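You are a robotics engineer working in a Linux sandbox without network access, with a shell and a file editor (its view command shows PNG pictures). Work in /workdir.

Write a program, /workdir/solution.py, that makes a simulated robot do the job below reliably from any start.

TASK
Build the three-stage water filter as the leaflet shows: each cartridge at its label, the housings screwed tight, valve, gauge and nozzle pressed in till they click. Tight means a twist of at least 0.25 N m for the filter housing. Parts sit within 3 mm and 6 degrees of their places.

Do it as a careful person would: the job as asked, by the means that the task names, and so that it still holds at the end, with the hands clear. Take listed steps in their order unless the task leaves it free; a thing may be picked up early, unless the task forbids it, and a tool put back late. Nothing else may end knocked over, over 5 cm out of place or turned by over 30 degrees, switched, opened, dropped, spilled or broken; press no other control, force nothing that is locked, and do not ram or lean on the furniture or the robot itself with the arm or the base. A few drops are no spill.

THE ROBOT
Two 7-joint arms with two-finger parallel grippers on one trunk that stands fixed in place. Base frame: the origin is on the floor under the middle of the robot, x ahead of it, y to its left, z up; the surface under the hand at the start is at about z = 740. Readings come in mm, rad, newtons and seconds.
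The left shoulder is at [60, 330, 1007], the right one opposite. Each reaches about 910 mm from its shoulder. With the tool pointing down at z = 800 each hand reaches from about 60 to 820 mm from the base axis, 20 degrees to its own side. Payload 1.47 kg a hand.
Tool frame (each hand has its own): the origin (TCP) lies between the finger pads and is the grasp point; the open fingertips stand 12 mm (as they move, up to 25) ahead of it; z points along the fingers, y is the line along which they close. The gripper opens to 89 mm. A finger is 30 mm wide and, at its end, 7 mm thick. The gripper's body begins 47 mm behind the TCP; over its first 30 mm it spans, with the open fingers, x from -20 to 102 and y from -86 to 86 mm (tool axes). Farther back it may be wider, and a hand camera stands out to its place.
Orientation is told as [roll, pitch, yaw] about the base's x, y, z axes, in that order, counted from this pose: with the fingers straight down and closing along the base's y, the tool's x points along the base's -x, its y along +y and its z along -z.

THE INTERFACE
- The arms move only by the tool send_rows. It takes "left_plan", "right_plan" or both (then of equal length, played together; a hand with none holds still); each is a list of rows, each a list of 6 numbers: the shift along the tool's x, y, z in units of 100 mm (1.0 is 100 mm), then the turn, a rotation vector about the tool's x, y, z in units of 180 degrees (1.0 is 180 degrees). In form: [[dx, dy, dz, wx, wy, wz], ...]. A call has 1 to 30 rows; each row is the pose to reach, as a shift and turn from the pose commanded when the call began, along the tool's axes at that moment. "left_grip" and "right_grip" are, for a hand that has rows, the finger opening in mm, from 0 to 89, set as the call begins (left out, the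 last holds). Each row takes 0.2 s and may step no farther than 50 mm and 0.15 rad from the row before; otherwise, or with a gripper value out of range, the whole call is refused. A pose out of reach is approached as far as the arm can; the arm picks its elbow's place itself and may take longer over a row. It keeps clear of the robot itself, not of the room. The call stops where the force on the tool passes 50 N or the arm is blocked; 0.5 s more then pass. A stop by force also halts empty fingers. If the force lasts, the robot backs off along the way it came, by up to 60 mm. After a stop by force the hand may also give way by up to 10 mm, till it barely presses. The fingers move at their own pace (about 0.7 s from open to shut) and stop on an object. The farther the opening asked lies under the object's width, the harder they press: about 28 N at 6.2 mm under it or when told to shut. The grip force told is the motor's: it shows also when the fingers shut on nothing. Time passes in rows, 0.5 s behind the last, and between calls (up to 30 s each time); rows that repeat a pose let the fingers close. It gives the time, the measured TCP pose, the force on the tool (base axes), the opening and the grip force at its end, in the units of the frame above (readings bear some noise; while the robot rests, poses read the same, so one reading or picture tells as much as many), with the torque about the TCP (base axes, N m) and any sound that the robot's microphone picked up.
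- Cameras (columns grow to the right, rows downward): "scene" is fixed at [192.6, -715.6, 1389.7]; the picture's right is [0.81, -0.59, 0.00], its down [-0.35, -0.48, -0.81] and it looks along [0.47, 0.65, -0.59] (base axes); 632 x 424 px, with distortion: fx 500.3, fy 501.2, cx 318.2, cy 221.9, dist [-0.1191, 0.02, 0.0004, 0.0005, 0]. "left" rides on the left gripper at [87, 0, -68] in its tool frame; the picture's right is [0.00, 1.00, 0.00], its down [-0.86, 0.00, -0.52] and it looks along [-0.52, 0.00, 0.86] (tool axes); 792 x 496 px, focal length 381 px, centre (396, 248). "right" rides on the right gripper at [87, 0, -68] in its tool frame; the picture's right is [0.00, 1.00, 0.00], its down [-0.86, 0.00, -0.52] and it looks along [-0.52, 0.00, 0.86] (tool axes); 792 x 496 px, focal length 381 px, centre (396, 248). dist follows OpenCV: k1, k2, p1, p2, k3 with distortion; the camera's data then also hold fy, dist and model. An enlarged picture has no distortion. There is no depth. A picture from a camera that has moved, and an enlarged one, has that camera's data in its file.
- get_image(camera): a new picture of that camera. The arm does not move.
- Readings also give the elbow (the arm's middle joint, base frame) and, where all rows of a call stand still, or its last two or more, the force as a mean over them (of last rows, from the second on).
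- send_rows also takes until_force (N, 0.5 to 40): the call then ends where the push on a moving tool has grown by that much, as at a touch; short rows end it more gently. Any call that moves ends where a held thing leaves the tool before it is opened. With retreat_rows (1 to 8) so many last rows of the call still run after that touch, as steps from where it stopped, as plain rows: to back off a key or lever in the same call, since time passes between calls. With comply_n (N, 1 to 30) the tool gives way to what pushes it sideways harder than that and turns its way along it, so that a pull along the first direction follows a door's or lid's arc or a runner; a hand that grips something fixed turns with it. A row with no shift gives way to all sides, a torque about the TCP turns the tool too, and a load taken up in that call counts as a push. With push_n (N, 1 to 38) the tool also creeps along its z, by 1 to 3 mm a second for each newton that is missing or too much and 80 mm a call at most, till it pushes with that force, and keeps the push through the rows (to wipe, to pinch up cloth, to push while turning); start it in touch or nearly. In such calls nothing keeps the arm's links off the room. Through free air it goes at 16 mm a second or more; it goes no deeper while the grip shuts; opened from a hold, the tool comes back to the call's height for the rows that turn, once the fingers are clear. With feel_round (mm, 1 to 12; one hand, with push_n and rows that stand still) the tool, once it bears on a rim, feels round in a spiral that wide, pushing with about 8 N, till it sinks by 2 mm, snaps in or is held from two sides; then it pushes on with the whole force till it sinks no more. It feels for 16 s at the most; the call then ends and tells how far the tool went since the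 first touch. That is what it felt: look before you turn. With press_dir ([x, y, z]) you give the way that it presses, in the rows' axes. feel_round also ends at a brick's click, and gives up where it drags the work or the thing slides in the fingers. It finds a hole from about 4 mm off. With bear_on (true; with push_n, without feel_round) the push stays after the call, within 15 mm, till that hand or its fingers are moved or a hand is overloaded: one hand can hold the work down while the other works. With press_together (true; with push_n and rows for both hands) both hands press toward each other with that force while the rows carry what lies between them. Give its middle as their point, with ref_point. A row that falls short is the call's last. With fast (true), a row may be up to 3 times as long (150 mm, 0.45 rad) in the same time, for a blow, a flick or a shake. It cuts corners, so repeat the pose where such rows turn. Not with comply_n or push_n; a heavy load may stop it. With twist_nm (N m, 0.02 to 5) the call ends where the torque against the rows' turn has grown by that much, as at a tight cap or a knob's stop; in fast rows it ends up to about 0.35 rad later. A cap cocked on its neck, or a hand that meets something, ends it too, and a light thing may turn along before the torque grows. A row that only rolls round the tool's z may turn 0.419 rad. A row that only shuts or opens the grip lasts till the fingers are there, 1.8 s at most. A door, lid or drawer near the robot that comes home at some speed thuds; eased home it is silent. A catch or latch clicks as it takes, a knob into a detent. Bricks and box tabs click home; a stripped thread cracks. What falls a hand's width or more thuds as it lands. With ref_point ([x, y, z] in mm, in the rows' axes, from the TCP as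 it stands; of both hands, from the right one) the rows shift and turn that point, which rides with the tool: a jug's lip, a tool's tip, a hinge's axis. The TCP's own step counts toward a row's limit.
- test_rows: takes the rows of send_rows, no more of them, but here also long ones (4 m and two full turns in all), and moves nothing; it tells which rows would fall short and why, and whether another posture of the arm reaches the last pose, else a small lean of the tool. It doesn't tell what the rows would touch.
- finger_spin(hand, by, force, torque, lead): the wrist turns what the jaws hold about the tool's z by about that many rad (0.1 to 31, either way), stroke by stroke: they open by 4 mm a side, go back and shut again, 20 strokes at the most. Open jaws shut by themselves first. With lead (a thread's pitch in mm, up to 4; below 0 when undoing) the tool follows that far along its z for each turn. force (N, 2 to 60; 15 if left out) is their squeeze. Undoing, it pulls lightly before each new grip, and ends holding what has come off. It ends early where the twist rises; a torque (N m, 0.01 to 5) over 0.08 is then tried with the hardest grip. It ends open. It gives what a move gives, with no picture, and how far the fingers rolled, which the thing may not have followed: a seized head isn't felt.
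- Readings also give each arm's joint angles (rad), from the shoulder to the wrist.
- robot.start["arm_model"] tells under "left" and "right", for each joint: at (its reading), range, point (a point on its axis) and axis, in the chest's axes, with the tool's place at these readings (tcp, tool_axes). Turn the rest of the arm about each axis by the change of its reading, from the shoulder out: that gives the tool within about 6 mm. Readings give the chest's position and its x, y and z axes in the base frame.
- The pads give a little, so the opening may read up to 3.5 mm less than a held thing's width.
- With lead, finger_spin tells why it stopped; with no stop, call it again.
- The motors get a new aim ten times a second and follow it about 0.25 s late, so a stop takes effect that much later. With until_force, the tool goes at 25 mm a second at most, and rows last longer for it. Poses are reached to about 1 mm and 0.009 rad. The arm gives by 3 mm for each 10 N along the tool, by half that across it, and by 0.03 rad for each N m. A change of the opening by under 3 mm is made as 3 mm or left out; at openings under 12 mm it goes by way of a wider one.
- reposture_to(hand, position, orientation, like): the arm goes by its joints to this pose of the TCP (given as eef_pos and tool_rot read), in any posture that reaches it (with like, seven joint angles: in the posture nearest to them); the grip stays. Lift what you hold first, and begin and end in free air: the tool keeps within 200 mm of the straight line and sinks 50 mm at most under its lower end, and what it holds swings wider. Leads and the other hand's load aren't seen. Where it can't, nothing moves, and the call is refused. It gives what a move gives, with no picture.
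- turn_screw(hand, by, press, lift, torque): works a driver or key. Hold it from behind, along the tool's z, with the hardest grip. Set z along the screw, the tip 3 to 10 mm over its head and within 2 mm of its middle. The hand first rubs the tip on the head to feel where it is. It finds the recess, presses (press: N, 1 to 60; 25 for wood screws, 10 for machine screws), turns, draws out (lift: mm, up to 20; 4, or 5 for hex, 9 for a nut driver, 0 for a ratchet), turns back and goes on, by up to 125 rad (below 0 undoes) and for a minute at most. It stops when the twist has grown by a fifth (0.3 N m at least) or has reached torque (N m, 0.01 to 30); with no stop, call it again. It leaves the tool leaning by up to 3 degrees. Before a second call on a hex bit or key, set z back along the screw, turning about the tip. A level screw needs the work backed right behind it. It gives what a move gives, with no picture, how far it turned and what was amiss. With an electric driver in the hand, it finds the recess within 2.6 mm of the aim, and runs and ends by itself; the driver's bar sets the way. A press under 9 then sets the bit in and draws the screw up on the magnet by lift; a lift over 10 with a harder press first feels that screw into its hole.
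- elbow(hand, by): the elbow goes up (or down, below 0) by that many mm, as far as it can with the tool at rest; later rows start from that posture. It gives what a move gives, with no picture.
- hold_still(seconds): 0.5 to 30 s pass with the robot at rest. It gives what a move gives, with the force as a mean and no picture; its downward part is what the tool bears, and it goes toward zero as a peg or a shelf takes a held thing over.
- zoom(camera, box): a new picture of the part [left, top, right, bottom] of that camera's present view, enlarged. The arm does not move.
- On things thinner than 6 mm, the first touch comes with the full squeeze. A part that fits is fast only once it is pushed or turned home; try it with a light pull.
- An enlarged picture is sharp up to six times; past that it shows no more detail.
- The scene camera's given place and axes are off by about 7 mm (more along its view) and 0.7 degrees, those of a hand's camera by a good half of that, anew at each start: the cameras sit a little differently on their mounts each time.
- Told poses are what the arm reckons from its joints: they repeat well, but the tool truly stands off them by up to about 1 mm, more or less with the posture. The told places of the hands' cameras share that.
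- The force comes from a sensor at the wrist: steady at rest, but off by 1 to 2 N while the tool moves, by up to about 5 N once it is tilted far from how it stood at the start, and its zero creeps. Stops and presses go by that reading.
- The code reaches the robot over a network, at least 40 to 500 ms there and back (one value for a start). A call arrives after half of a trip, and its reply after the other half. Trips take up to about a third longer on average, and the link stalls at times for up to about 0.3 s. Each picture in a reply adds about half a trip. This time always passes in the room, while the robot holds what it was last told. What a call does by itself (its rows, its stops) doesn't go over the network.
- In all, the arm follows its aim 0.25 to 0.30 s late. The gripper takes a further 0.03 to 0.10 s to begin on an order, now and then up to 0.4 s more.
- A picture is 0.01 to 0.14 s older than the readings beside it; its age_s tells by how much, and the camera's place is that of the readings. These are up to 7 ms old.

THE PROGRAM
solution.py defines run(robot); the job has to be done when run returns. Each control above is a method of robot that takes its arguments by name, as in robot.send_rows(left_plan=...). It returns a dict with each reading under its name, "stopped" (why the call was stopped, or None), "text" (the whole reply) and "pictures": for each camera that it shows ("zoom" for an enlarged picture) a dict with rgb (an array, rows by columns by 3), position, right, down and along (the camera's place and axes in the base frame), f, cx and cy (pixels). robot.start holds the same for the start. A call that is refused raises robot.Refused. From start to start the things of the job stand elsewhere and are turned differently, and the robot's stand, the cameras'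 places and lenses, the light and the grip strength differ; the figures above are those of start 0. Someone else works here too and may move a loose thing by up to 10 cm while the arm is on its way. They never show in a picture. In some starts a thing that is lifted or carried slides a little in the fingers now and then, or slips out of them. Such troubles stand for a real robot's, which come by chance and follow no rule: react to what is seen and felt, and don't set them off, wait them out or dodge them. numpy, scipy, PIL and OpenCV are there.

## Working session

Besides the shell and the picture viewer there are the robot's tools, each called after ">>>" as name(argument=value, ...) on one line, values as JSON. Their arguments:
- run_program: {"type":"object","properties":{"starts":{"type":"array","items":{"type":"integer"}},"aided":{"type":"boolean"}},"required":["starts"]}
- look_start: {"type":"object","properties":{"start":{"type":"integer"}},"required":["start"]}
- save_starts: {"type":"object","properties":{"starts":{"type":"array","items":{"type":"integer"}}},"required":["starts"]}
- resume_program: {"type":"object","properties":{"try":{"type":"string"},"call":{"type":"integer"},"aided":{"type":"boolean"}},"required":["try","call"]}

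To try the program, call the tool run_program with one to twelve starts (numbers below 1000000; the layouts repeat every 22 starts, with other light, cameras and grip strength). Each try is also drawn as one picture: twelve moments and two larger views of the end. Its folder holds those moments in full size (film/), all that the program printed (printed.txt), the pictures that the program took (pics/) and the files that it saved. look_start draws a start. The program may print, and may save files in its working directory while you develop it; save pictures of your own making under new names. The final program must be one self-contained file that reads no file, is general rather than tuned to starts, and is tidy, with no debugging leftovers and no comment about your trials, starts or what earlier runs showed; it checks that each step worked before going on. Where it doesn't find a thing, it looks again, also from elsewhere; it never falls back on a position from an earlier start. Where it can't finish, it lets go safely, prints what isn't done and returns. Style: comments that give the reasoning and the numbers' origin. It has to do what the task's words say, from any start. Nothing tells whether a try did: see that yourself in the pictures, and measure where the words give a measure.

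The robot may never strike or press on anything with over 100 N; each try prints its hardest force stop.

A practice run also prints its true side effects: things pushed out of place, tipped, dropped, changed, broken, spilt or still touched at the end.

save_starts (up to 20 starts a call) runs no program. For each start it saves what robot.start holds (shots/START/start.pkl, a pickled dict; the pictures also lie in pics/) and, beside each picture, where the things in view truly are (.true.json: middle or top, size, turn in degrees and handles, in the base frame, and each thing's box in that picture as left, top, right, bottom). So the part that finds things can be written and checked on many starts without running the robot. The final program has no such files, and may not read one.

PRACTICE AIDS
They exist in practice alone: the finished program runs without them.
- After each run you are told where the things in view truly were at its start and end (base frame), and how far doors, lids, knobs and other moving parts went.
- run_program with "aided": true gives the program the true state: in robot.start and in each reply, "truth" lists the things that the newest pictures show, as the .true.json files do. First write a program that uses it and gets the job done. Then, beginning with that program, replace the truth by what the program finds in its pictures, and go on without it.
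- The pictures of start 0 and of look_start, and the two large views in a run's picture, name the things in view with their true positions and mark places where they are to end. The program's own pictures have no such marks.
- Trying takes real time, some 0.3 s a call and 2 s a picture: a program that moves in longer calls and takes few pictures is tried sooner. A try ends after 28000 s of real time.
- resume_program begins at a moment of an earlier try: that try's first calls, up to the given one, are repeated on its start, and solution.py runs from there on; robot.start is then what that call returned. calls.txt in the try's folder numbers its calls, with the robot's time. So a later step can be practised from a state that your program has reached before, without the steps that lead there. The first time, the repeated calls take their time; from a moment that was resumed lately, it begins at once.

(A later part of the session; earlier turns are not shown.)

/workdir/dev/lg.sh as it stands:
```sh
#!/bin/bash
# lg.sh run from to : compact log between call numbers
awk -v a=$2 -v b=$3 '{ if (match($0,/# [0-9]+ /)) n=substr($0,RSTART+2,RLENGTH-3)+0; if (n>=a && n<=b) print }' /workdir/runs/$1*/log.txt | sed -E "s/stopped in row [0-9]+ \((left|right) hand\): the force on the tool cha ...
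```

```bash
cd /workdir; dev/lg.sh 038 500 900 'repo|send [0-9]+ \[[^h]*$|\{g|mouth|> meas|picture|> (insp|come|set_f)' | cut -c1-200
```

```text
 < come_to left lean 50/40 cost 0.3 w 26 o 40 back 0/0 err [0.3 0.1 0.4] tilt 90/90 yaw -128/-128.0
 # 509 1329s L send 28 {u: 5} [430. 8.4 769.6] F [ 1.3 -2.9 -0.7] Tz 0.23 w 39.2 
 # 511 1333s L send 10 {u: 14} [430. 8.2 798.7] F [ 1.1 -2.8 -1.2] Tz 0.23 w 26.2 
> insert inlet valve
 < measure_load [608.5 134.4 814.6] share 0.51 err [-0.1 0. 0.6] tilt 3/2 yaw -69/32.0
 < measure_load [613. 138.8 795.9] share 0.51 err [-0.8 -0.6 -0.1] tilt 0/1 yaw -70/32.0
 > lower
 # 521 1349s L send 8 {u: 3.5} [631.1 153.2 831.9] F [-1.3 -0.2 1.3] Tz 0.15 w 26.2 TOUCH
 # 522 1351s L send 4 {u: 3.5} [631.1 153.2 831.9] F [-1.4 -0.2 1.2] Tz 0.15 w 26.2 TOUCH
 # 523 1362s L send 2 {'push_n': 5, 'feel_round': 4} [630.4 152.2 827.2] F [-1.4 -0.1 3. ] Tz 0.15 w 26.2 stopped in row 2 (left hand): it sank and bears again, or is held from two sides
 < measure_load [611.4 136.9 782.7] share 0.53 err [ 0.4 -0.1 0.6] tilt 1/2 yaw -53/34.0
 > press
> seat inlet valve
 < inspect foot 780.0 err [ 0.2 0.3 -0.1] tilt 3/3 yaw -50/39.0
 # 539 1392s L send 18 {u: 5} [610.3 134. 859.9] F [-0.1 -0.3 0.2] w 25.5 
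 > press
 # 552 1410s L send 1 [612. 138.3 851.2] F [-2.6 -0.9 29.2] Tz 0.07 w 11.5 ['heard: snap']
 < inspect foot 772.8 err [ 0.7 -0.2 0.8] tilt 0/0 yaw -178/-90.0
== 13 pressure gauge call 564 t 1428 cpu 6
> take pressure gauge
 gone? pressure gauge False moved 2.5 err [-0.3 0.4 0. ] tilt 0/0 yaw 0/-117.0
 gone? outlet nozzle False moved 1.9 err [-1.5 -0.4 0.4] tilt 90/90 yaw -99/-96.0
 < come_to right lean 40/40 cost 1.4 w 38 o 52 back 0/0 err [-0.3 0.4 0. ] tilt 0/0 yaw 0/-117.0
 # 573 1451s R send 28 {u: 5} [ 878. -149.7 789.4] F [ 0.4 0.8 -0.1] Tz -0.08 w 52.1 
 # 575 1455s R send 10 {u: 14} [ 878.1 -148.8 819. ] F [ 0.3 1. -0.7] Tz -0.11 w 38.1 
> insert pressure gauge
 < measure_load [671.9 139.1 813.7] share 0.71 err [-0.8 -0.1 -0.3] tilt 1/0 yaw -15/-132.0
 < measure_load [672.1 138.2 793.5] share 0.72 err [-0.9 0.2 -0.5] tilt 0/1 yaw -15/-132.0
 > lower
 # 583 1467s R send 8 {u: 3.5} [665.7 139.6 833. ] F [ 0.1 0.9 -0.3] Tz -0.12 w 38.1 TOUCH
 # 584 1469s R send 2 {u: 3.5} [665.7 139.6 833. ] F [ 0.5 0.8 -0.2] Tz -0.11 w 38.1 TOUCH
 < measure_load [671.3 138.4 784.1] share 0.77 err [-0.7 0.4 0.1] tilt 0/1 yaw -15/-132.0
 > press
> seat pressure gauge
 < inspect foot 773.6 err [ 0.5 -0.1 0.6] tilt 1/0 yaw -129/-129.0
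 # 606 1509s L send 18 {u: 5} [672.5 137.9 829.4] F [ 0. -0.4 0.1] w 52.1 
 < inspect foot 774.1 err [0.4 0.9 1.1] tilt 1/0 yaw -90/-91.0
== 14 outlet nozzle call 619 t 1530 cpu 10
> take outlet nozzle
 < come_to right lean 40/50 cost 0.4 w 19 o 33 back 0/45 err [-0.3 -0.9 0.4] tilt 90/90 yaw -99/-96.0
 # 628 1552s R send 28 {u: 5} [ 888.1 -245.3 770.5] F [0.1 0.4 0. ] Tz -0.06 w 33.6 
 # 630 1556s R send 10 {u: 14} [ 888.2 -245.8 800.8] F [ 0.6 0.6 -0.9] Tz -0.08 w 18.5 
> insert outlet nozzle
 < measure_load [ 639.8 -196.2 815.1] share 0.41 err [0.1 0.5 0.4] tilt 0/1 yaw -162/-165.0
 < measure_load [ 641.2 -198.6 794.5] share 0.44 err [ 0.4 0.6 -0.2] tilt 0/1 yaw -163/-165.0
 > lower
 # 640 1571s R send 8 {u: 3.5} [ 651.5 -217.7 824.5] F [0.5 0.7 0.9] Tz 0.1 w 18.5 TOUCH
 # 641 1573s R send 5 {u: 3.5} [ 651.6 -217.7 824.5] F [0.6 0.8 0.8] Tz 0.11 w 18.5 TOUCH
 # 642 1584s R send 2 {'push_n': 5, 'feel_round': 4} [ 649.7 -216.3 819.7] F [0.7 0.6 1.4] Tz 0.08 w 18.5 stopped in row 2 (right hand): it sank and bears again, or is held from two sides
 < measure_load [ 639.8 -195.9 780.9] share 0.27 err [ 0.9 -0. -1.6] tilt 1/3 yaw -164/-166.0
 > press
> seat outlet nozzle
 < inspect foot 784.1 err [1. 0.8 1.9] tilt 6/7 yaw -167/-166.0
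 # 660 1617s R send 18 {u: 5} [ 635.7 -191. 857.3] F [0.4 0.1 0.1] w 21.7 
 > press
 # 674 1635s R send 1 [ 639.7 -198.2 844.9] F [-4.6 -0.8 29. ] Tz 0.05 w 8.0 ['heard: snap']
 < inspect foot 772.4 err [-0.1 1.2 -0.6] tilt 3/2 yaw -97/-91.0
 # 689 1664s R send 18 {u: 5} [ 642.5 -200.1 845.9] F [0.6 0.3 0. ] w 21.7 
 < inspect foot 772.0 err [ 0.4 0.8 -0.7] tilt 0/1 yaw -90/-91.0
END calls 704 t 1691 cpu 18 pics 33
```

```bash
cd /workdir && wc -l src/*.py dev/*.py && cat src/p1_geom.py src/p2_*.py src/p3_*.py
```

```text
   221 src/p1_geom.py
   229 src/p2_models.py
    90 src/p3_kin.py
   344 src/p4_vision.py
   147 src/p5_arm.py
   288 src/p6_plan.py
   708 src/p7_job.py
    76 dev/ba.py
    10 dev/build.py
    45 dev/e1.py
    36 dev/e2.py
    40 dev/e3.py
    32 dev/e4.py
    21 dev/e5.py
    16 dev/e6.py
    32 dev/e7.py
    33 dev/kin0.py
    30 dev/lib.py
    24 dev/lib0.py
    21 dev/pv.py
    38 dev/ringlib.py
    10 dev/sheet.py
   109 dev/shim.py
     6 dev/show.py
    21 dev/t1.py
    28 dev/t10.py
     6 dev/t11.py
    19 dev/t12.py
    18 dev/t13.py
     7 dev/t2.py
    10 dev/t3.py
     9 dev/t4.py
     9 dev/t5.py
    26 dev/t6.py
    23 dev/t7.py
    21 dev/t8.py
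     5 dev/t9.py
    16 dev/tab.py
    43 dev/x1.py
    40 dev/xlib.py
  2907 total
import collections
import functools
import heapq
import itertools
import math
import re

import cv2
import numpy as np
from scipy.ndimage import grey_dilation
from scipy.spatial.transform import Rotation

# ---------------------------------------------------------------------------
# Poses. A pose is a 4 x 4 matrix; lengths are in mm, angles in rad.
# ---------------------------------------------------------------------------

UP = np.array([0.0, 0.0, 1.0])
rad = math.radians


def pose(rotation=None, position=(0, 0, 0)):
    result = np.eye(4)
    if rotation is not None:
        result[:3, :3] = rotation
    result[:3, 3] = position
    return result


def shift(x=0.0, y=0.0, z=0.0):
    return pose(None, (x, y, z))


def turn(x=0.0, y=0.0, z=0.0):
    """The pose that turns by the rotation vector (x, y, z)."""
    return pose(Rotation.from_rotvec((x, y, z)).as_matrix())


def inverse(p):
    return pose(p[:3, :3].T, -p[:3, :3].T @ p[:3, 3])


def apply(p, points):
    return np.asarray(points) @ p[:3, :3].T + p[:3, 3]


def unit(v):
    return v / np.maximum(np.linalg.norm(v, axis=-1, keepdims=True), 1e-9)


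def rotation_vector(p):
    return Rotation.from_matrix(p[:3, :3]).as_rotvec()


def wrap(angle):
    return (angle + math.pi) % (2 * math.pi) - math.pi


def yaw_of(p):
    return math.atan2(p[1, 0], p[0, 0])


def tilt_of(p):
    """How far the z axis of a pose leans from the vertical."""
    return math.acos(np.clip(p[2, 2], -1, 1))


def along(origin, z_axis):
    """Some pose whose z axis is the given one."""
    z = unit(np.asarray(z_axis, float))
    x = unit(np.cross((0, 1, 0) if abs(z[1]) < 0.9 else (1, 0, 0), z))
    return pose(np.column_stack([x, np.cross(z, x), z]), origin)


# ---------------------------------------------------------------------------
# Solids. Each can tell its edges as seen from a point, which lines of sight it
# blocks, and how far points are from it. The same models thus serve for finding
# things in pictures and for keeping the arms off them.
# ---------------------------------------------------------------------------

NO_EDGE = np.zeros((0, 3)), np.zeros((0, 3))
SKIN = 0.2  # solids shrink by this for sight tests, or they would hide their own edges


def slab(start, direction, low, high):
    """The stretch of start + t * direction that lies between low and high."""
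    direction = np.where(np.abs(direction) < 1e-9, 1e-9, direction)
    a, b = (low - start) / direction, (high - start) / direction
    return np.minimum(a, b), np.maximum(a, b)


def line_points(a, b, step):
    count = max(1, int(np.linalg.norm(b - a) / step))
    share = (np.arange(count)[:, None] + 0.5) / count
    return a + share * (b - a), np.tile(unit(b - a), (count, 1))


class Rod:
    """A cylinder or cone from a to b, maybe with a bore. Smooth joints show no rims."""

    def __init__(self, a, b, radius, end_radius=None, bore=0.0, colour=None, clear=False, rims=True):
        a, b = (np.array((0, 0, e) if np.isscalar(e) else e, float) for e in (a, b))
        self.frame = along(a, b - a)
        self.back = inverse(self.frame)
        self.length = np.linalg.norm(b - a)
        self.radii = (radius, radius if end_radius is None else end_radius)
        self.bore, self.colour, self.clear, self.rims = bore, colour, clear, rims
        self.middle = (a + b) / 2

    def edges(self, eye, step):
        eye = apply(self.back, eye)
        pieces = [NO_EDGE]
        for z, outer in zip((0, self.length), self.radii) if self.rims else ():
            for r in (outer, self.bore) if self.bore else (outer,):
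                angles = np.linspace(0, 2 * math.pi, max(8, int(2 * math.pi * r / step)), False)
                c, s = np.cos(angles), np.sin(angles)
                pieces.append((np.column_stack([r * c, r * s, z + 0 * c]),
                               np.column_stack([-s, c, 0 * c])))
        # The two flanks lie where the lines of sight just touch the mantle.
        r0, r1 = self.radii
        touch = (r0 + (r1 - r0) * eye[2] / self.length) / max(math.hypot(*eye[:2]), 1e-6)
        if abs(touch) < 1:
            for side in (-1, 1):
                angle = math.atan2(eye[1], eye[0]) + side * math.acos(touch)
                out = np.array([math.cos(angle), math.sin(angle), 0])
                pieces.append(line_points(r0 * out, r1 * out + self.length * UP, step))
        points, tangents = (np.vstack(p) for p in zip(*pieces))
        return apply(self.frame, points), tangents @ self.frame[:3, :3].T

    def skin(self, step):
        """Points spread over the mantle and both ends."""
        outer = max(self.radii)
        rings = [(np.interp(z, (0, self.length), self.radii), z) for z in spread(0, self.length, step)]
        rings += [(r, z) for r in spread(self.bore, outer, step) for z in (0, self.length)]
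        return apply(self.frame, [(r * math.cos(a), r * math.sin(a), z) for r, z in rings
                                  for a in spread(0, 2 * math.pi, step / r)])

    def hides(self, points, eye):
        start = apply(self.back, points)
        ray = apply(self.back, eye) - start
        a = np.maximum((ray[:, :2] ** 2).sum(1), 1e-9)
        nearest = -(start[:, :2] * ray[:, :2]).sum(1) / a
        miss = (start[:, :2] ** 2).sum(1) - a * nearest ** 2

        def within(radius):
            half = np.sqrt(np.maximum(radius ** 2 - miss, 0) / a)
            return nearest - half, nearest + half

        enter, leave = slab(start[:, 2], ray[:, 2], SKIN, self.length - SKIN)
        first, last = within(min(self.radii) - SKIN)
        enter, leave = np.maximum(np.maximum(enter, first), 0), np.minimum(np.minimum(leave, last), 1)
        hidden = enter < leave
        if self.bore:
            first, last = within(self.bore + SKIN)
            hidden &= (enter < first) | (leave > last)
        return hidden

    def distance(self, points):
        local = apply(self.back, points)
        radial = np.hypot(local[..., 0], local[..., 1]) - max(self.radii)
        axial = np.abs(local[..., 2] - self.length / 2) - self.length / 2
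        return (np.hypot(np.maximum(radial, 0), np.maximum(axial, 0))
                + np.minimum(np.maximum(radial, axial), 0))


class Block:
    """A box between two corners, given in the axes of `frame`."""

    def __init__(self, low, high, colour=None, frame=np.eye(4)):
        low, high = np.array(low, float), np.array(high, float)
        self.frame = frame @ shift(*(low + high) / 2)
        self.back = inverse(self.frame)
        self.half = np.abs(high - low) / 2
        self.colour, self.clear = colour, False
        self.middle = self.frame[:3, 3]

    def edges(self, eye, step):
        pieces = []
        for axis, sign_a, sign_b in itertools.product(range(3), (-1, 1), (-1, 1)):
            if self.half[axis] > 1:
                pieces.append(line_points(*(np.roll((end, sign_a, sign_b), axis) * self.half
                                            for end in (-1, 1)), step))
        points, tangents = (np.vstack(p) for p in zip(*pieces))
        return apply(self.frame, points), tangents @ self.frame[:3, :3].T

    def skin(self, step):
        points = []
        for axis in range(3):
            lines = [(-h, h) if i == axis else spread(-h, h, step) for i, h in enumerate(self.half)]
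            points += itertools.product(*lines)
        return apply(self.frame, points)

    def hides(self, points, eye):
        start = apply(self.back, points)
        enter, leave = slab(start, apply(self.back, eye) - start, SKIN - self.half, self.half - SKIN)
        return (np.maximum(enter.max(1), 0) < np.minimum(leave.min(1), 1)) & (self.half.min() > SKIN)

    def distance(self, points):
        excess = np.abs(apply(self.back, points)) - self.half
        return np.linalg.norm(np.maximum(excess, 0), axis=-1) + np.minimum(excess.max(-1), 0)


def spread(low, high, step):
    """The middles of equal cells, about `step` wide, between low and high."""
    count = max(1, round((high - low) / step))
    return low + (np.arange(count) + 0.5) * (high - low) / count


def hidden_by(solids, points, eye):
    hidden = np.zeros(len(points), bool)
    for solid in solids:
        if not solid.clear:
            hidden |= solid.hides(points, eye)
    return hidden


def visible_edges(solids, eye, step):
    """Points on the edges that are seen from `eye`, and their directions."""
    points, tangents = (np.vstack(p) for p in zip(*(s.edges(eye, step) for s in solids)))
    seen = ~hidden_by(solids, points, eye)
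    return points[seen], tangents[seen]


# ---------------------------------------------------------------------------
# The things of the job, with sizes measured in calibrated pictures. A part's z
# axis points up once it is fitted, and its origin is then its lowest point.
# ---------------------------------------------------------------------------

TABLE = 740.0


class Kind:
    """The shape of a thing, and the ways in which it can rest on a level top.

    `telling` are the colours by which it is looked for. A rest is a pose on the plane
    z = 0 and the turn about the vertical after which it looks the same (0: any turn).
    `holds` are the heights on its axis at which it may be gripped, the best first.
    `spots` name the points at which a colour shows that is not that of a whole solid.
    """

    def __init__(self, name, solids, telling, rests, holds=(), **spots):
        self.name, self.solids, self.telling, self.rests, self.holds = name, solids, telling, rests, holds
        self.spots = spots
        self.reversible = any(period == math.pi for _, period in rests)  # both ends are alike
        self.one_sided = any(period and rest[2, 2] > 0.9 for rest, period in rests)  # its turn about its axis shows
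        self.fine = np.vstack([s.skin(2 if holds else 4) for s in solids])  # to judge grips by
        self.top = self.fine[:, 2].max()
        self.middle = (self.fine.min(0) + self.fine.max(0)) / 2
        self.radius = np.linalg.norm(self.fine - self.middle, axis=1).max() + 2
        skins = [s.skin(np.clip(self.radius / 12, 2.5, 10)) for s in solids]
        self.skin = np.vstack(skins)
        self.colours = np.concatenate([[s.colour or ""] * len(p) for s, p in zip(solids, skins)])

    def propped(self):
        """Rough poses in which a fallen part may lean on other things, or lie on top of them."""
        if self.radius > 60:
            return []
        flat = self.top < 10
        tilts = (20, 45, 70) if flat else (30, 55, 72) if self.reversible else (55, 72, 108, 125)
        leaning = [turn(y=rad(tilt)) @ turn(z=roll) for tilt in tilts for roll in ((1.6, -1.6) if self.one_sided else (0,))]
        level = [rest for rest, _ in self.rests[:2]]
        poses = [(where, 0) for where in leaning] + [(where, height) for where in level for height in (22, 30, 44)]
        poses += [(where, 30) for where in leaning if flat or abs(where[2, 2]) < 0.4]
        return [shift(*-apply(where, self.middle)[:2], height - apply(where, self.fine)[:, 2].min()) @ where for where, height in poses]

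    def marks(self, where):
        """For each telling colour, some of the points at which it shows."""
        return {colour: apply(where, points) for colour, points in self.own_marks(*np.round(4 * where[2, :3])).items()}

    @functools.lru_cache(None)
    def own_marks(self, *up):
        """Only faces that look upward count, as the others lie in shade. "Busy" stands for sharp
        contrasts, which show all over a small thing."""
        above, below = (np.min([s.distance(self.skin + lift * unit(np.array(up))) for s in self.solids if not s.clear], 0)
                        for lift in (1.5, -1.5))
        lit = (above > 0.7) & (below < -0.7)
        marks = {colour: self.skin if colour == "busy" else self.skin[lit & (self.colours == colour)]
                 for colour in self.telling}
        return {colour: np.random.default_rng(0).permutation(points)[:40]
                for colour, points in {**marks, **self.spots}.items() if len(points) > 5}


class Thing:
    """One thing of some kind, where it is believed to be."""

    def __init__(self, kind, where):
        self.kind, self.pose = kind, where
        self.fitted = False

    @property
    def middle(self):
        return apply(self.pose, self.kind.middle)

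    @property
    def skin(self):
        return apply(self.pose, self.kind.skin)

    def hides(self, points, eye):
        rays = unit(points - eye)
        if not (np.linalg.norm(np.cross(rays, self.middle - eye), axis=1) < self.kind.radius).any():
            return np.zeros(len(points), bool)
        back = inverse(self.pose)
        return hidden_by(self.kind.solids, apply(back, points), apply(back, eye))

    def distance(self, points):
        local = apply(inverse(self.pose), points)
        return np.min([s.distance(local) for s in self.kind.solids], axis=0)


def standing(period=0.0, height=0.0):
    return shift(z=height), period


def lying(radius, centre, roll=0.0, period=2 * math.pi):
    """On its side; at roll 0 the thing's x axis points down."""
    return shift(z=radius) @ turn(y=math.pi / 2) @ turn(z=roll) @ shift(z=-centre), period


def peg(x, y, low, high, radius, **options):
    return Rod((x, y, low), (x, y, high), radius, **options)


# The manifold's x axis runs from IN to OUT, and its labels lie toward -y.
DECK, BOSS_TOP, PORT_TOP = 30.0, 44.0, 46.0
BOSSES = (-88.0, 0.0, 88.0)
VALVE_PORT, GAUGE_PORT, NOZZLE_PORT = (-168.0, -28.0), (-168.0, 32.0), (168.0, 0.0)
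LABELS = [Block((x - 33, -54, DECK), (x + 33, -36, DECK)) for x in BOSSES]
MANIFOLD = Kind(
    "manifold",
    [Block((-198, -59, 0), (198, 59, DECK), "blue"), *LABELS,
     *(peg(x, 0, DECK, BOSS_TOP, 21.7, bore=6.8, colour="blue") for x in BOSSES),
     *(peg(x, y, DECK, PORT_TOP, 11, bore=bore, colour="white")
       for (x, y), bore in ((VALVE_PORT, 5.2), (GAUGE_PORT, 4.2), (NOZZLE_PORT, 6.2))),
     *(Block((end * 198, -14, 0), (end * 222, 14, 3)) for end in (-1, 1))],
    ("blue", "white"), [standing(2 * math.pi)])

# The leaflet leans back by 30 degrees over its foot plate. It is told by its six blue drawings.
BOARD = shift(y=-93, z=4) @ turn(x=rad(60))
DRAWINGS = [(-131, 42), (0, 59), (134, 64), (-127, 199), (0, 170), (140, 170)]
LEAFLET = Kind(
    "leaflet", [Block((-210, 0, -3), (210, 300, 0), frame=BOARD), Block((-210, -93, 0), (210, 96, 4))],
    (), [standing(2 * math.pi)],
    blue=apply(BOARD, [(x + dx, y, 0) for x, y in DRAWINGS for dx in (-35, 0, 35)]))

# The holder and the two blocks lie along their z axes, so that they are gripped like rods.
POSTS, POST_TOP, PEG_TOP, PEG_RADIUS = (-90.0, 0.0, 90.0), 18.0, 21.0, 21.0
HOLDER = Kind(
    "seal holder",
    [Block((-125, -30, 0), (125, 30, 6), "wood"),
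     *(peg(x, 0, 6, POST_TOP, 25.5, colour="wood") for x in POSTS),
     *(peg(x, 0, POST_TOP, PEG_TOP, PEG_RADIUS, colour="wood") for x in POSTS)],
    ("wood",), [standing(math.pi)])
TUBE_BLOCK = Kind(
    "tube block", [Block((-15, -24, -74), (15, 24, 74), "wood")],
    ("wood",), [lying(15, 0, period=math.pi)], holds=(0, -25, 25, -55, 55))
FITTING_BLOCK = Kind(
    "fitting block", [Block((-11, -24, -89), (11, 24, 89), "wood")],
    ("wood",), [lying(11, 0, period=math.pi)], holds=(0, -30, 30, -55, 55, -75, 75))

RING_BORE, RING_RADIUS, RING_HEIGHT = 23.1, 28.0, 4.0
RING = Kind("seal ring", [Rod(0, RING_HEIGHT, RING_RADIUS, bore=RING_BORE, colour="red")],
            ("red",), [standing(height=POST_TOP), standing(), standing(height=DECK)])
TUBE = Kind("core tube", [Rod(0, 88, 6.5, bore=5, colour="dark")],
            ("busy", "dark"), [lying(6.5, 44, period=math.pi)], holds=(78, 64, 44))
CARTRIDGES = {
    colour: Kind(name, [Rod(0, 72, 19, bore=7.3, colour=colour)],
                 (colour, "busy") if colour == "dark" else (colour,), [standing(), lying(19, 36, period=math.pi)], holds=(58, 46, 34))
    for colour, name in (("white", "sediment cartridge"), ("dark", "carbon cartridge"),
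                         ("orange", "resin cartridge"))}
HOUSING = Kind(
    "filter housing",
    [Rod(0, 14, 27, bore=22.7, colour="blue"), Rod(14, 87, 25.7, clear=True, rims=False),
     Rod(87, 94, 25.7, 21, clear=True, rims=False)],
    ("blue",), [lying(27, 47), standing(), (shift(z=94) @ turn(x=math.pi), 0.0)], holds=(62, 48, 74, 34))

# The fittings' stems go 14 mm into a port or into the block, whose holes end 8 mm over the table.
STEM, IN_BLOCK = 14.0, 8.0


def barrel(low, high, radius, colour=None):
    """A turned piece of a fitting, with a chamfer of a fifth of its radius at each end."""
    cut = radius / 5
    return [Rod(low, low + cut, radius - cut, radius, colour=colour), Rod(high - cut, high, radius, radius - cut, colour=colour),
            Rod(low + cut, high - cut, radius, colour=colour, rims=False)]


VALVE = Kind(
    "inlet valve",
    [*barrel(0, 17, 5, "white"), *barrel(STEM, 54, 9.5, "white"), *barrel(52, 64, 6),
     Rod((9, 0, 34), (12.6, 0, 34), 5), Block((12.6, -3.3, 21.3), (16.7, 3.3, 46.7), "red")],
    ("white", "red"),
    [*(lying(9.5, 34, rad(roll)) for roll in (72, -72, 130, -130, 180)), standing(2 * math.pi, IN_BLOCK)],
    holds=(38, 46, 30, 20))
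NEEDLE = rad(-135)  # where the dial's zero lies
GAUGE = Kind(
    "pressure gauge",
    [*barrel(0, 16, 4), Rod(STEM, 26, 7.2, colour="brass"), Rod(26, 43.5, 19, colour="dark"), Rod(43.5, 44, 17.3, colour="white")],
    ("dark", "white", "brass", "busy"),
    [standing(), standing(height=IN_BLOCK), lying(19, 35), (shift(z=44) @ turn(x=math.pi), 0.0)],
    holds=(42, 36))
SPOUT = [(0, 0, 48), (0, 0, 68), (3.3, 0, 74), (10, 0, 77), (19, 0, 77), (24.5, 0, 74.5), (26, 0, 70), (26, 0, 64.5)]
NOZZLE = Kind(
    "outlet nozzle",
    [*barrel(0, 17, 6), *barrel(STEM, 48, 9.5),
     *(Rod(a, b, 3.8, rims=False) for a, b in zip(SPOUT, SPOUT[1:]))],
    (),
    [lying(9.5, 34, rad(78)), lying(9.5, 34, rad(-78)), standing(2 * math.pi, IN_BLOCK)],
    holds=(33, 40, 26, 18), gleam=[(0, 0, z) for z in range(3, 68, 5)] + SPOUT[1:] * 2)

# The places that hold parts ready: for a kind, what holds it, and its poses in that thing's frame.
SEATS = {TUBE: (TUBE_BLOCK, [shift(9, 0, z) @ turn(y=-math.pi / 2) for z in (-50, 0, 50)])}


# ---------------------------------------------------------------------------
# The hand, in the tool frame. Each finger rides on a 55 mm parallel link, so its
# tip moves ahead as it closes.
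# ---------------------------------------------------------------------------

WIDEST = 89.0
PAD = 15.0  # half the width of a finger
CAMERA = shift(86.5, 0, -67.7) @ turn(y=-rad(31.2))  # z is its line of sight


def link_angle(opening):
    return math.asin((35.5 - (WIDEST - opening) / 2) / 55)


def fingertip(opening):
    """How far the fingertips stand ahead of the TCP."""
    return 55 * math.cos(link_angle(opening)) - 30


@functools.lru_cache(None)
def fingers(opening):
    tip, swing = fingertip(opening), link_angle(WIDEST) - link_angle(opening)
    elbow = np.array([35, -91]) + np.array([46, 17]) * math.cos(swing) + np.array([-17, 46]) * math.sin(swing)
    solids = []
    for side in (-1, 1):
        pad, joint = side * opening / 2, (0, side * elbow[0], elbow[1])
        knuckle, link = (pad + side * 11, tip - 46), (0, pad + side * 26, tip - 61)
        solids += [Block((-PAD - 1, pad, tip - 44), (PAD + 1, pad + side * 7, tip)),
                   Block((-12, pad + side * 7, tip - 40), (12, pad + side * 13, tip - 11)),
                   Rod((-14, *knuckle), (14, *knuckle), 8), Rod((0, *knuckle), link, 9),
                   Rod(link, joint, 7), Rod(joint, (0, side * 35, -91), 7)]
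    return solids


PALM = [Block((-25, -52, -95), (25, 52, -48)), Block((-36, -50, -150), (36, 50, -95)),
        Block((-58, -15, -125), (-33, 15, -86)), Rod(-270, -150, 42),
        Rod((35, 0, -128), (85, 0, -95), 8), Block((-14, -14, -26), (14, 14, 0), frame=CAMERA)]
# ---------------------------------------------------------------------------
# The arms: kinematics, and the commands of the robot in base-frame poses.
# ---------------------------------------------------------------------------

TOOL_DOWN = np.diag([-1.0, 1.0, -1.0])  # the tool's axes where roll, pitch and yaw read zero
JOINT_RESERVE = 0.1    # plans stay this far from the joints' ends, to leave room for corrections
LEAST_EASE = 0.1       # reached with the elbow some 10 mm short of its full stretch
WRIST_BEND = (-1.2, 2.3)  # joint 6: beyond these the hand folds onto the forearm
WILLING = np.array([1, 1, 0.3, 1, 0.6, 1, 1])  # joint 3 swings the elbow aside, so it is spared


def axis_turns(axis, angles):
    """Rotation matrices about one axis, by Rodrigues' formula."""
    x, y, z = axis
    k = np.array([[0, -z, y], [z, 0, -x], [-y, x, 0]])
    return np.eye(3) + np.sin(angles)[:, None, None] * k + (1 - np.cos(angles))[:, None, None] * (k @ k)


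class Chain:
    """The kinematics of one arm, for many postures at once."""

    def __init__(self, model, chest):
        self.zero, self.limits = np.array(model["at"]), np.array(model["range"])
        self.points = apply(chest, model["point"])
        self.axes = unit(np.array(model["axis"]) @ chest[:3, :3].T)
        self.tool = chest @ pose(Rotation.from_matrix(np.array(model["tool_axes"]).T).as_matrix(), model["tcp"])
        self.shoulder = self.points[0]

    def forward(self, joints):
        """The tool's poses, and a point on and the direction of each joint's axis."""
        joints = np.atleast_2d(joints)
        frames = np.tile(np.eye(4), (len(joints), 1, 1))
        points, axes = [], []
        for i, (point, axis) in enumerate(zip(self.points, self.axes)):
            points.append(frames[:, :3, :3] @ point + frames[:, :3, 3])
            axes.append(frames[:, :3, :3] @ axis)
            frames[:, :3, :3] = frames[:, :3, :3] @ axis_turns(axis, joints[:, i] - self.zero[i])
            frames[:, :3, 3] = points[-1] - frames[:, :3, :3] @ point
        return frames @ self.tool, np.stack(points, 1), np.stack(axes, 1)

    def slopes(self, joints):
        """The tool's poses and how each joint moves it; 300 mm weigh as much as one radian."""
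        tools, points, axes = self.forward(joints)
        return tools, np.concatenate([np.cross(axes, tools[:, None, :3, 3] - points) / 300, axes], 2)

    def solve(self, targets, seeds=None):
        """Postures for tool poses, and which of them are fit for use."""
        targets = np.reshape(targets, (-1, 4, 4))
        joints = self.first_guess(targets) if seeds is None else np.array(np.broadcast_to(seeds, (len(targets), 7)))
        busy = np.arange(len(targets))
        for _ in range(30):
            tools, slopes = self.slopes(joints[busy])
            error = np.hstack([(targets[busy, :3, 3] - tools[:, :3, 3]) / 300, Rotation.from_matrix(
                targets[busy, :3, :3] @ tools[:, :3, :3].transpose(0, 2, 1)).as_rotvec()])
            far = np.linalg.norm(error, axis=1) > 1e-3
            busy = busy[far]
            if not len(busy):
                break
            slopes = slopes[far] * WILLING[:, None]
            step = WILLING * np.linalg.solve(slopes @ slopes.transpose(0, 2, 1) + 1e-3 * np.eye(7),
                                             slopes @ error[far, :, None])[..., 0]
            joints[busy] += step / np.maximum(1, np.abs(step).max(1, keepdims=True) / 0.4)
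            joints[busy, 3] = np.maximum(joints[busy, 3], 0.4)
        if seeds is None:
            joints[:, 6] = wrap(joints[:, 6])
        good = ((joints > self.limits[:, 0] + JOINT_RESERVE) & (joints < self.limits[:, 1] - JOINT_RESERVE)).all(1)
        good &= (joints[:, 5] > WRIST_BEND[0]) & (joints[:, 5] < WRIST_BEND[1])
        good &= self.ease(joints) > LEAST_EASE
        good[busy] = False
        return joints, good

    def first_guess(self, targets):
        """The elbow straight above the line from shoulder to wrist, far from the table."""
        wrist = targets[:, :3, 3] - 250 * targets[:, :3, 2] - self.shoulder
        joints = np.tile([0, 0.3, 0, 1.5, 0, 1.2, 0], (len(targets), 1)).astype(float)
        joints[:, 0] = np.arctan2(wrist[:, 1], wrist[:, 0]) * self.axes[0, 2]
        # The last joint only rolls the tool, so it is set at once and not searched for.
        tools, _, axes = self.forward(joints)
        joints[:, 6] = np.arctan2((np.cross(tools[:, :3, 0], targets[:, :3, 0]) * axes[:, 6]).sum(1),
                                  (tools[:, :3, 0] * targets[:, :3, 0]).sum(1))
        return joints

    def can_roll(self, joints, angle):
        """Whether the last joint has the range to turn a hanging tool so far about the vertical."""
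        rolled = joints[6] + angle * self.forward(joints)[2][0, 6, 2]
        return self.limits[6, 0] + JOINT_RESERVE < rolled < self.limits[6, 1] - JOINT_RESERVE

    def ease(self, joints):
        """How readily the tool moves in its hardest direction: zero in a singular posture."""
        return np.linalg.svd(self.slopes(joints)[1], compute_uv=False)[:, -1]
```

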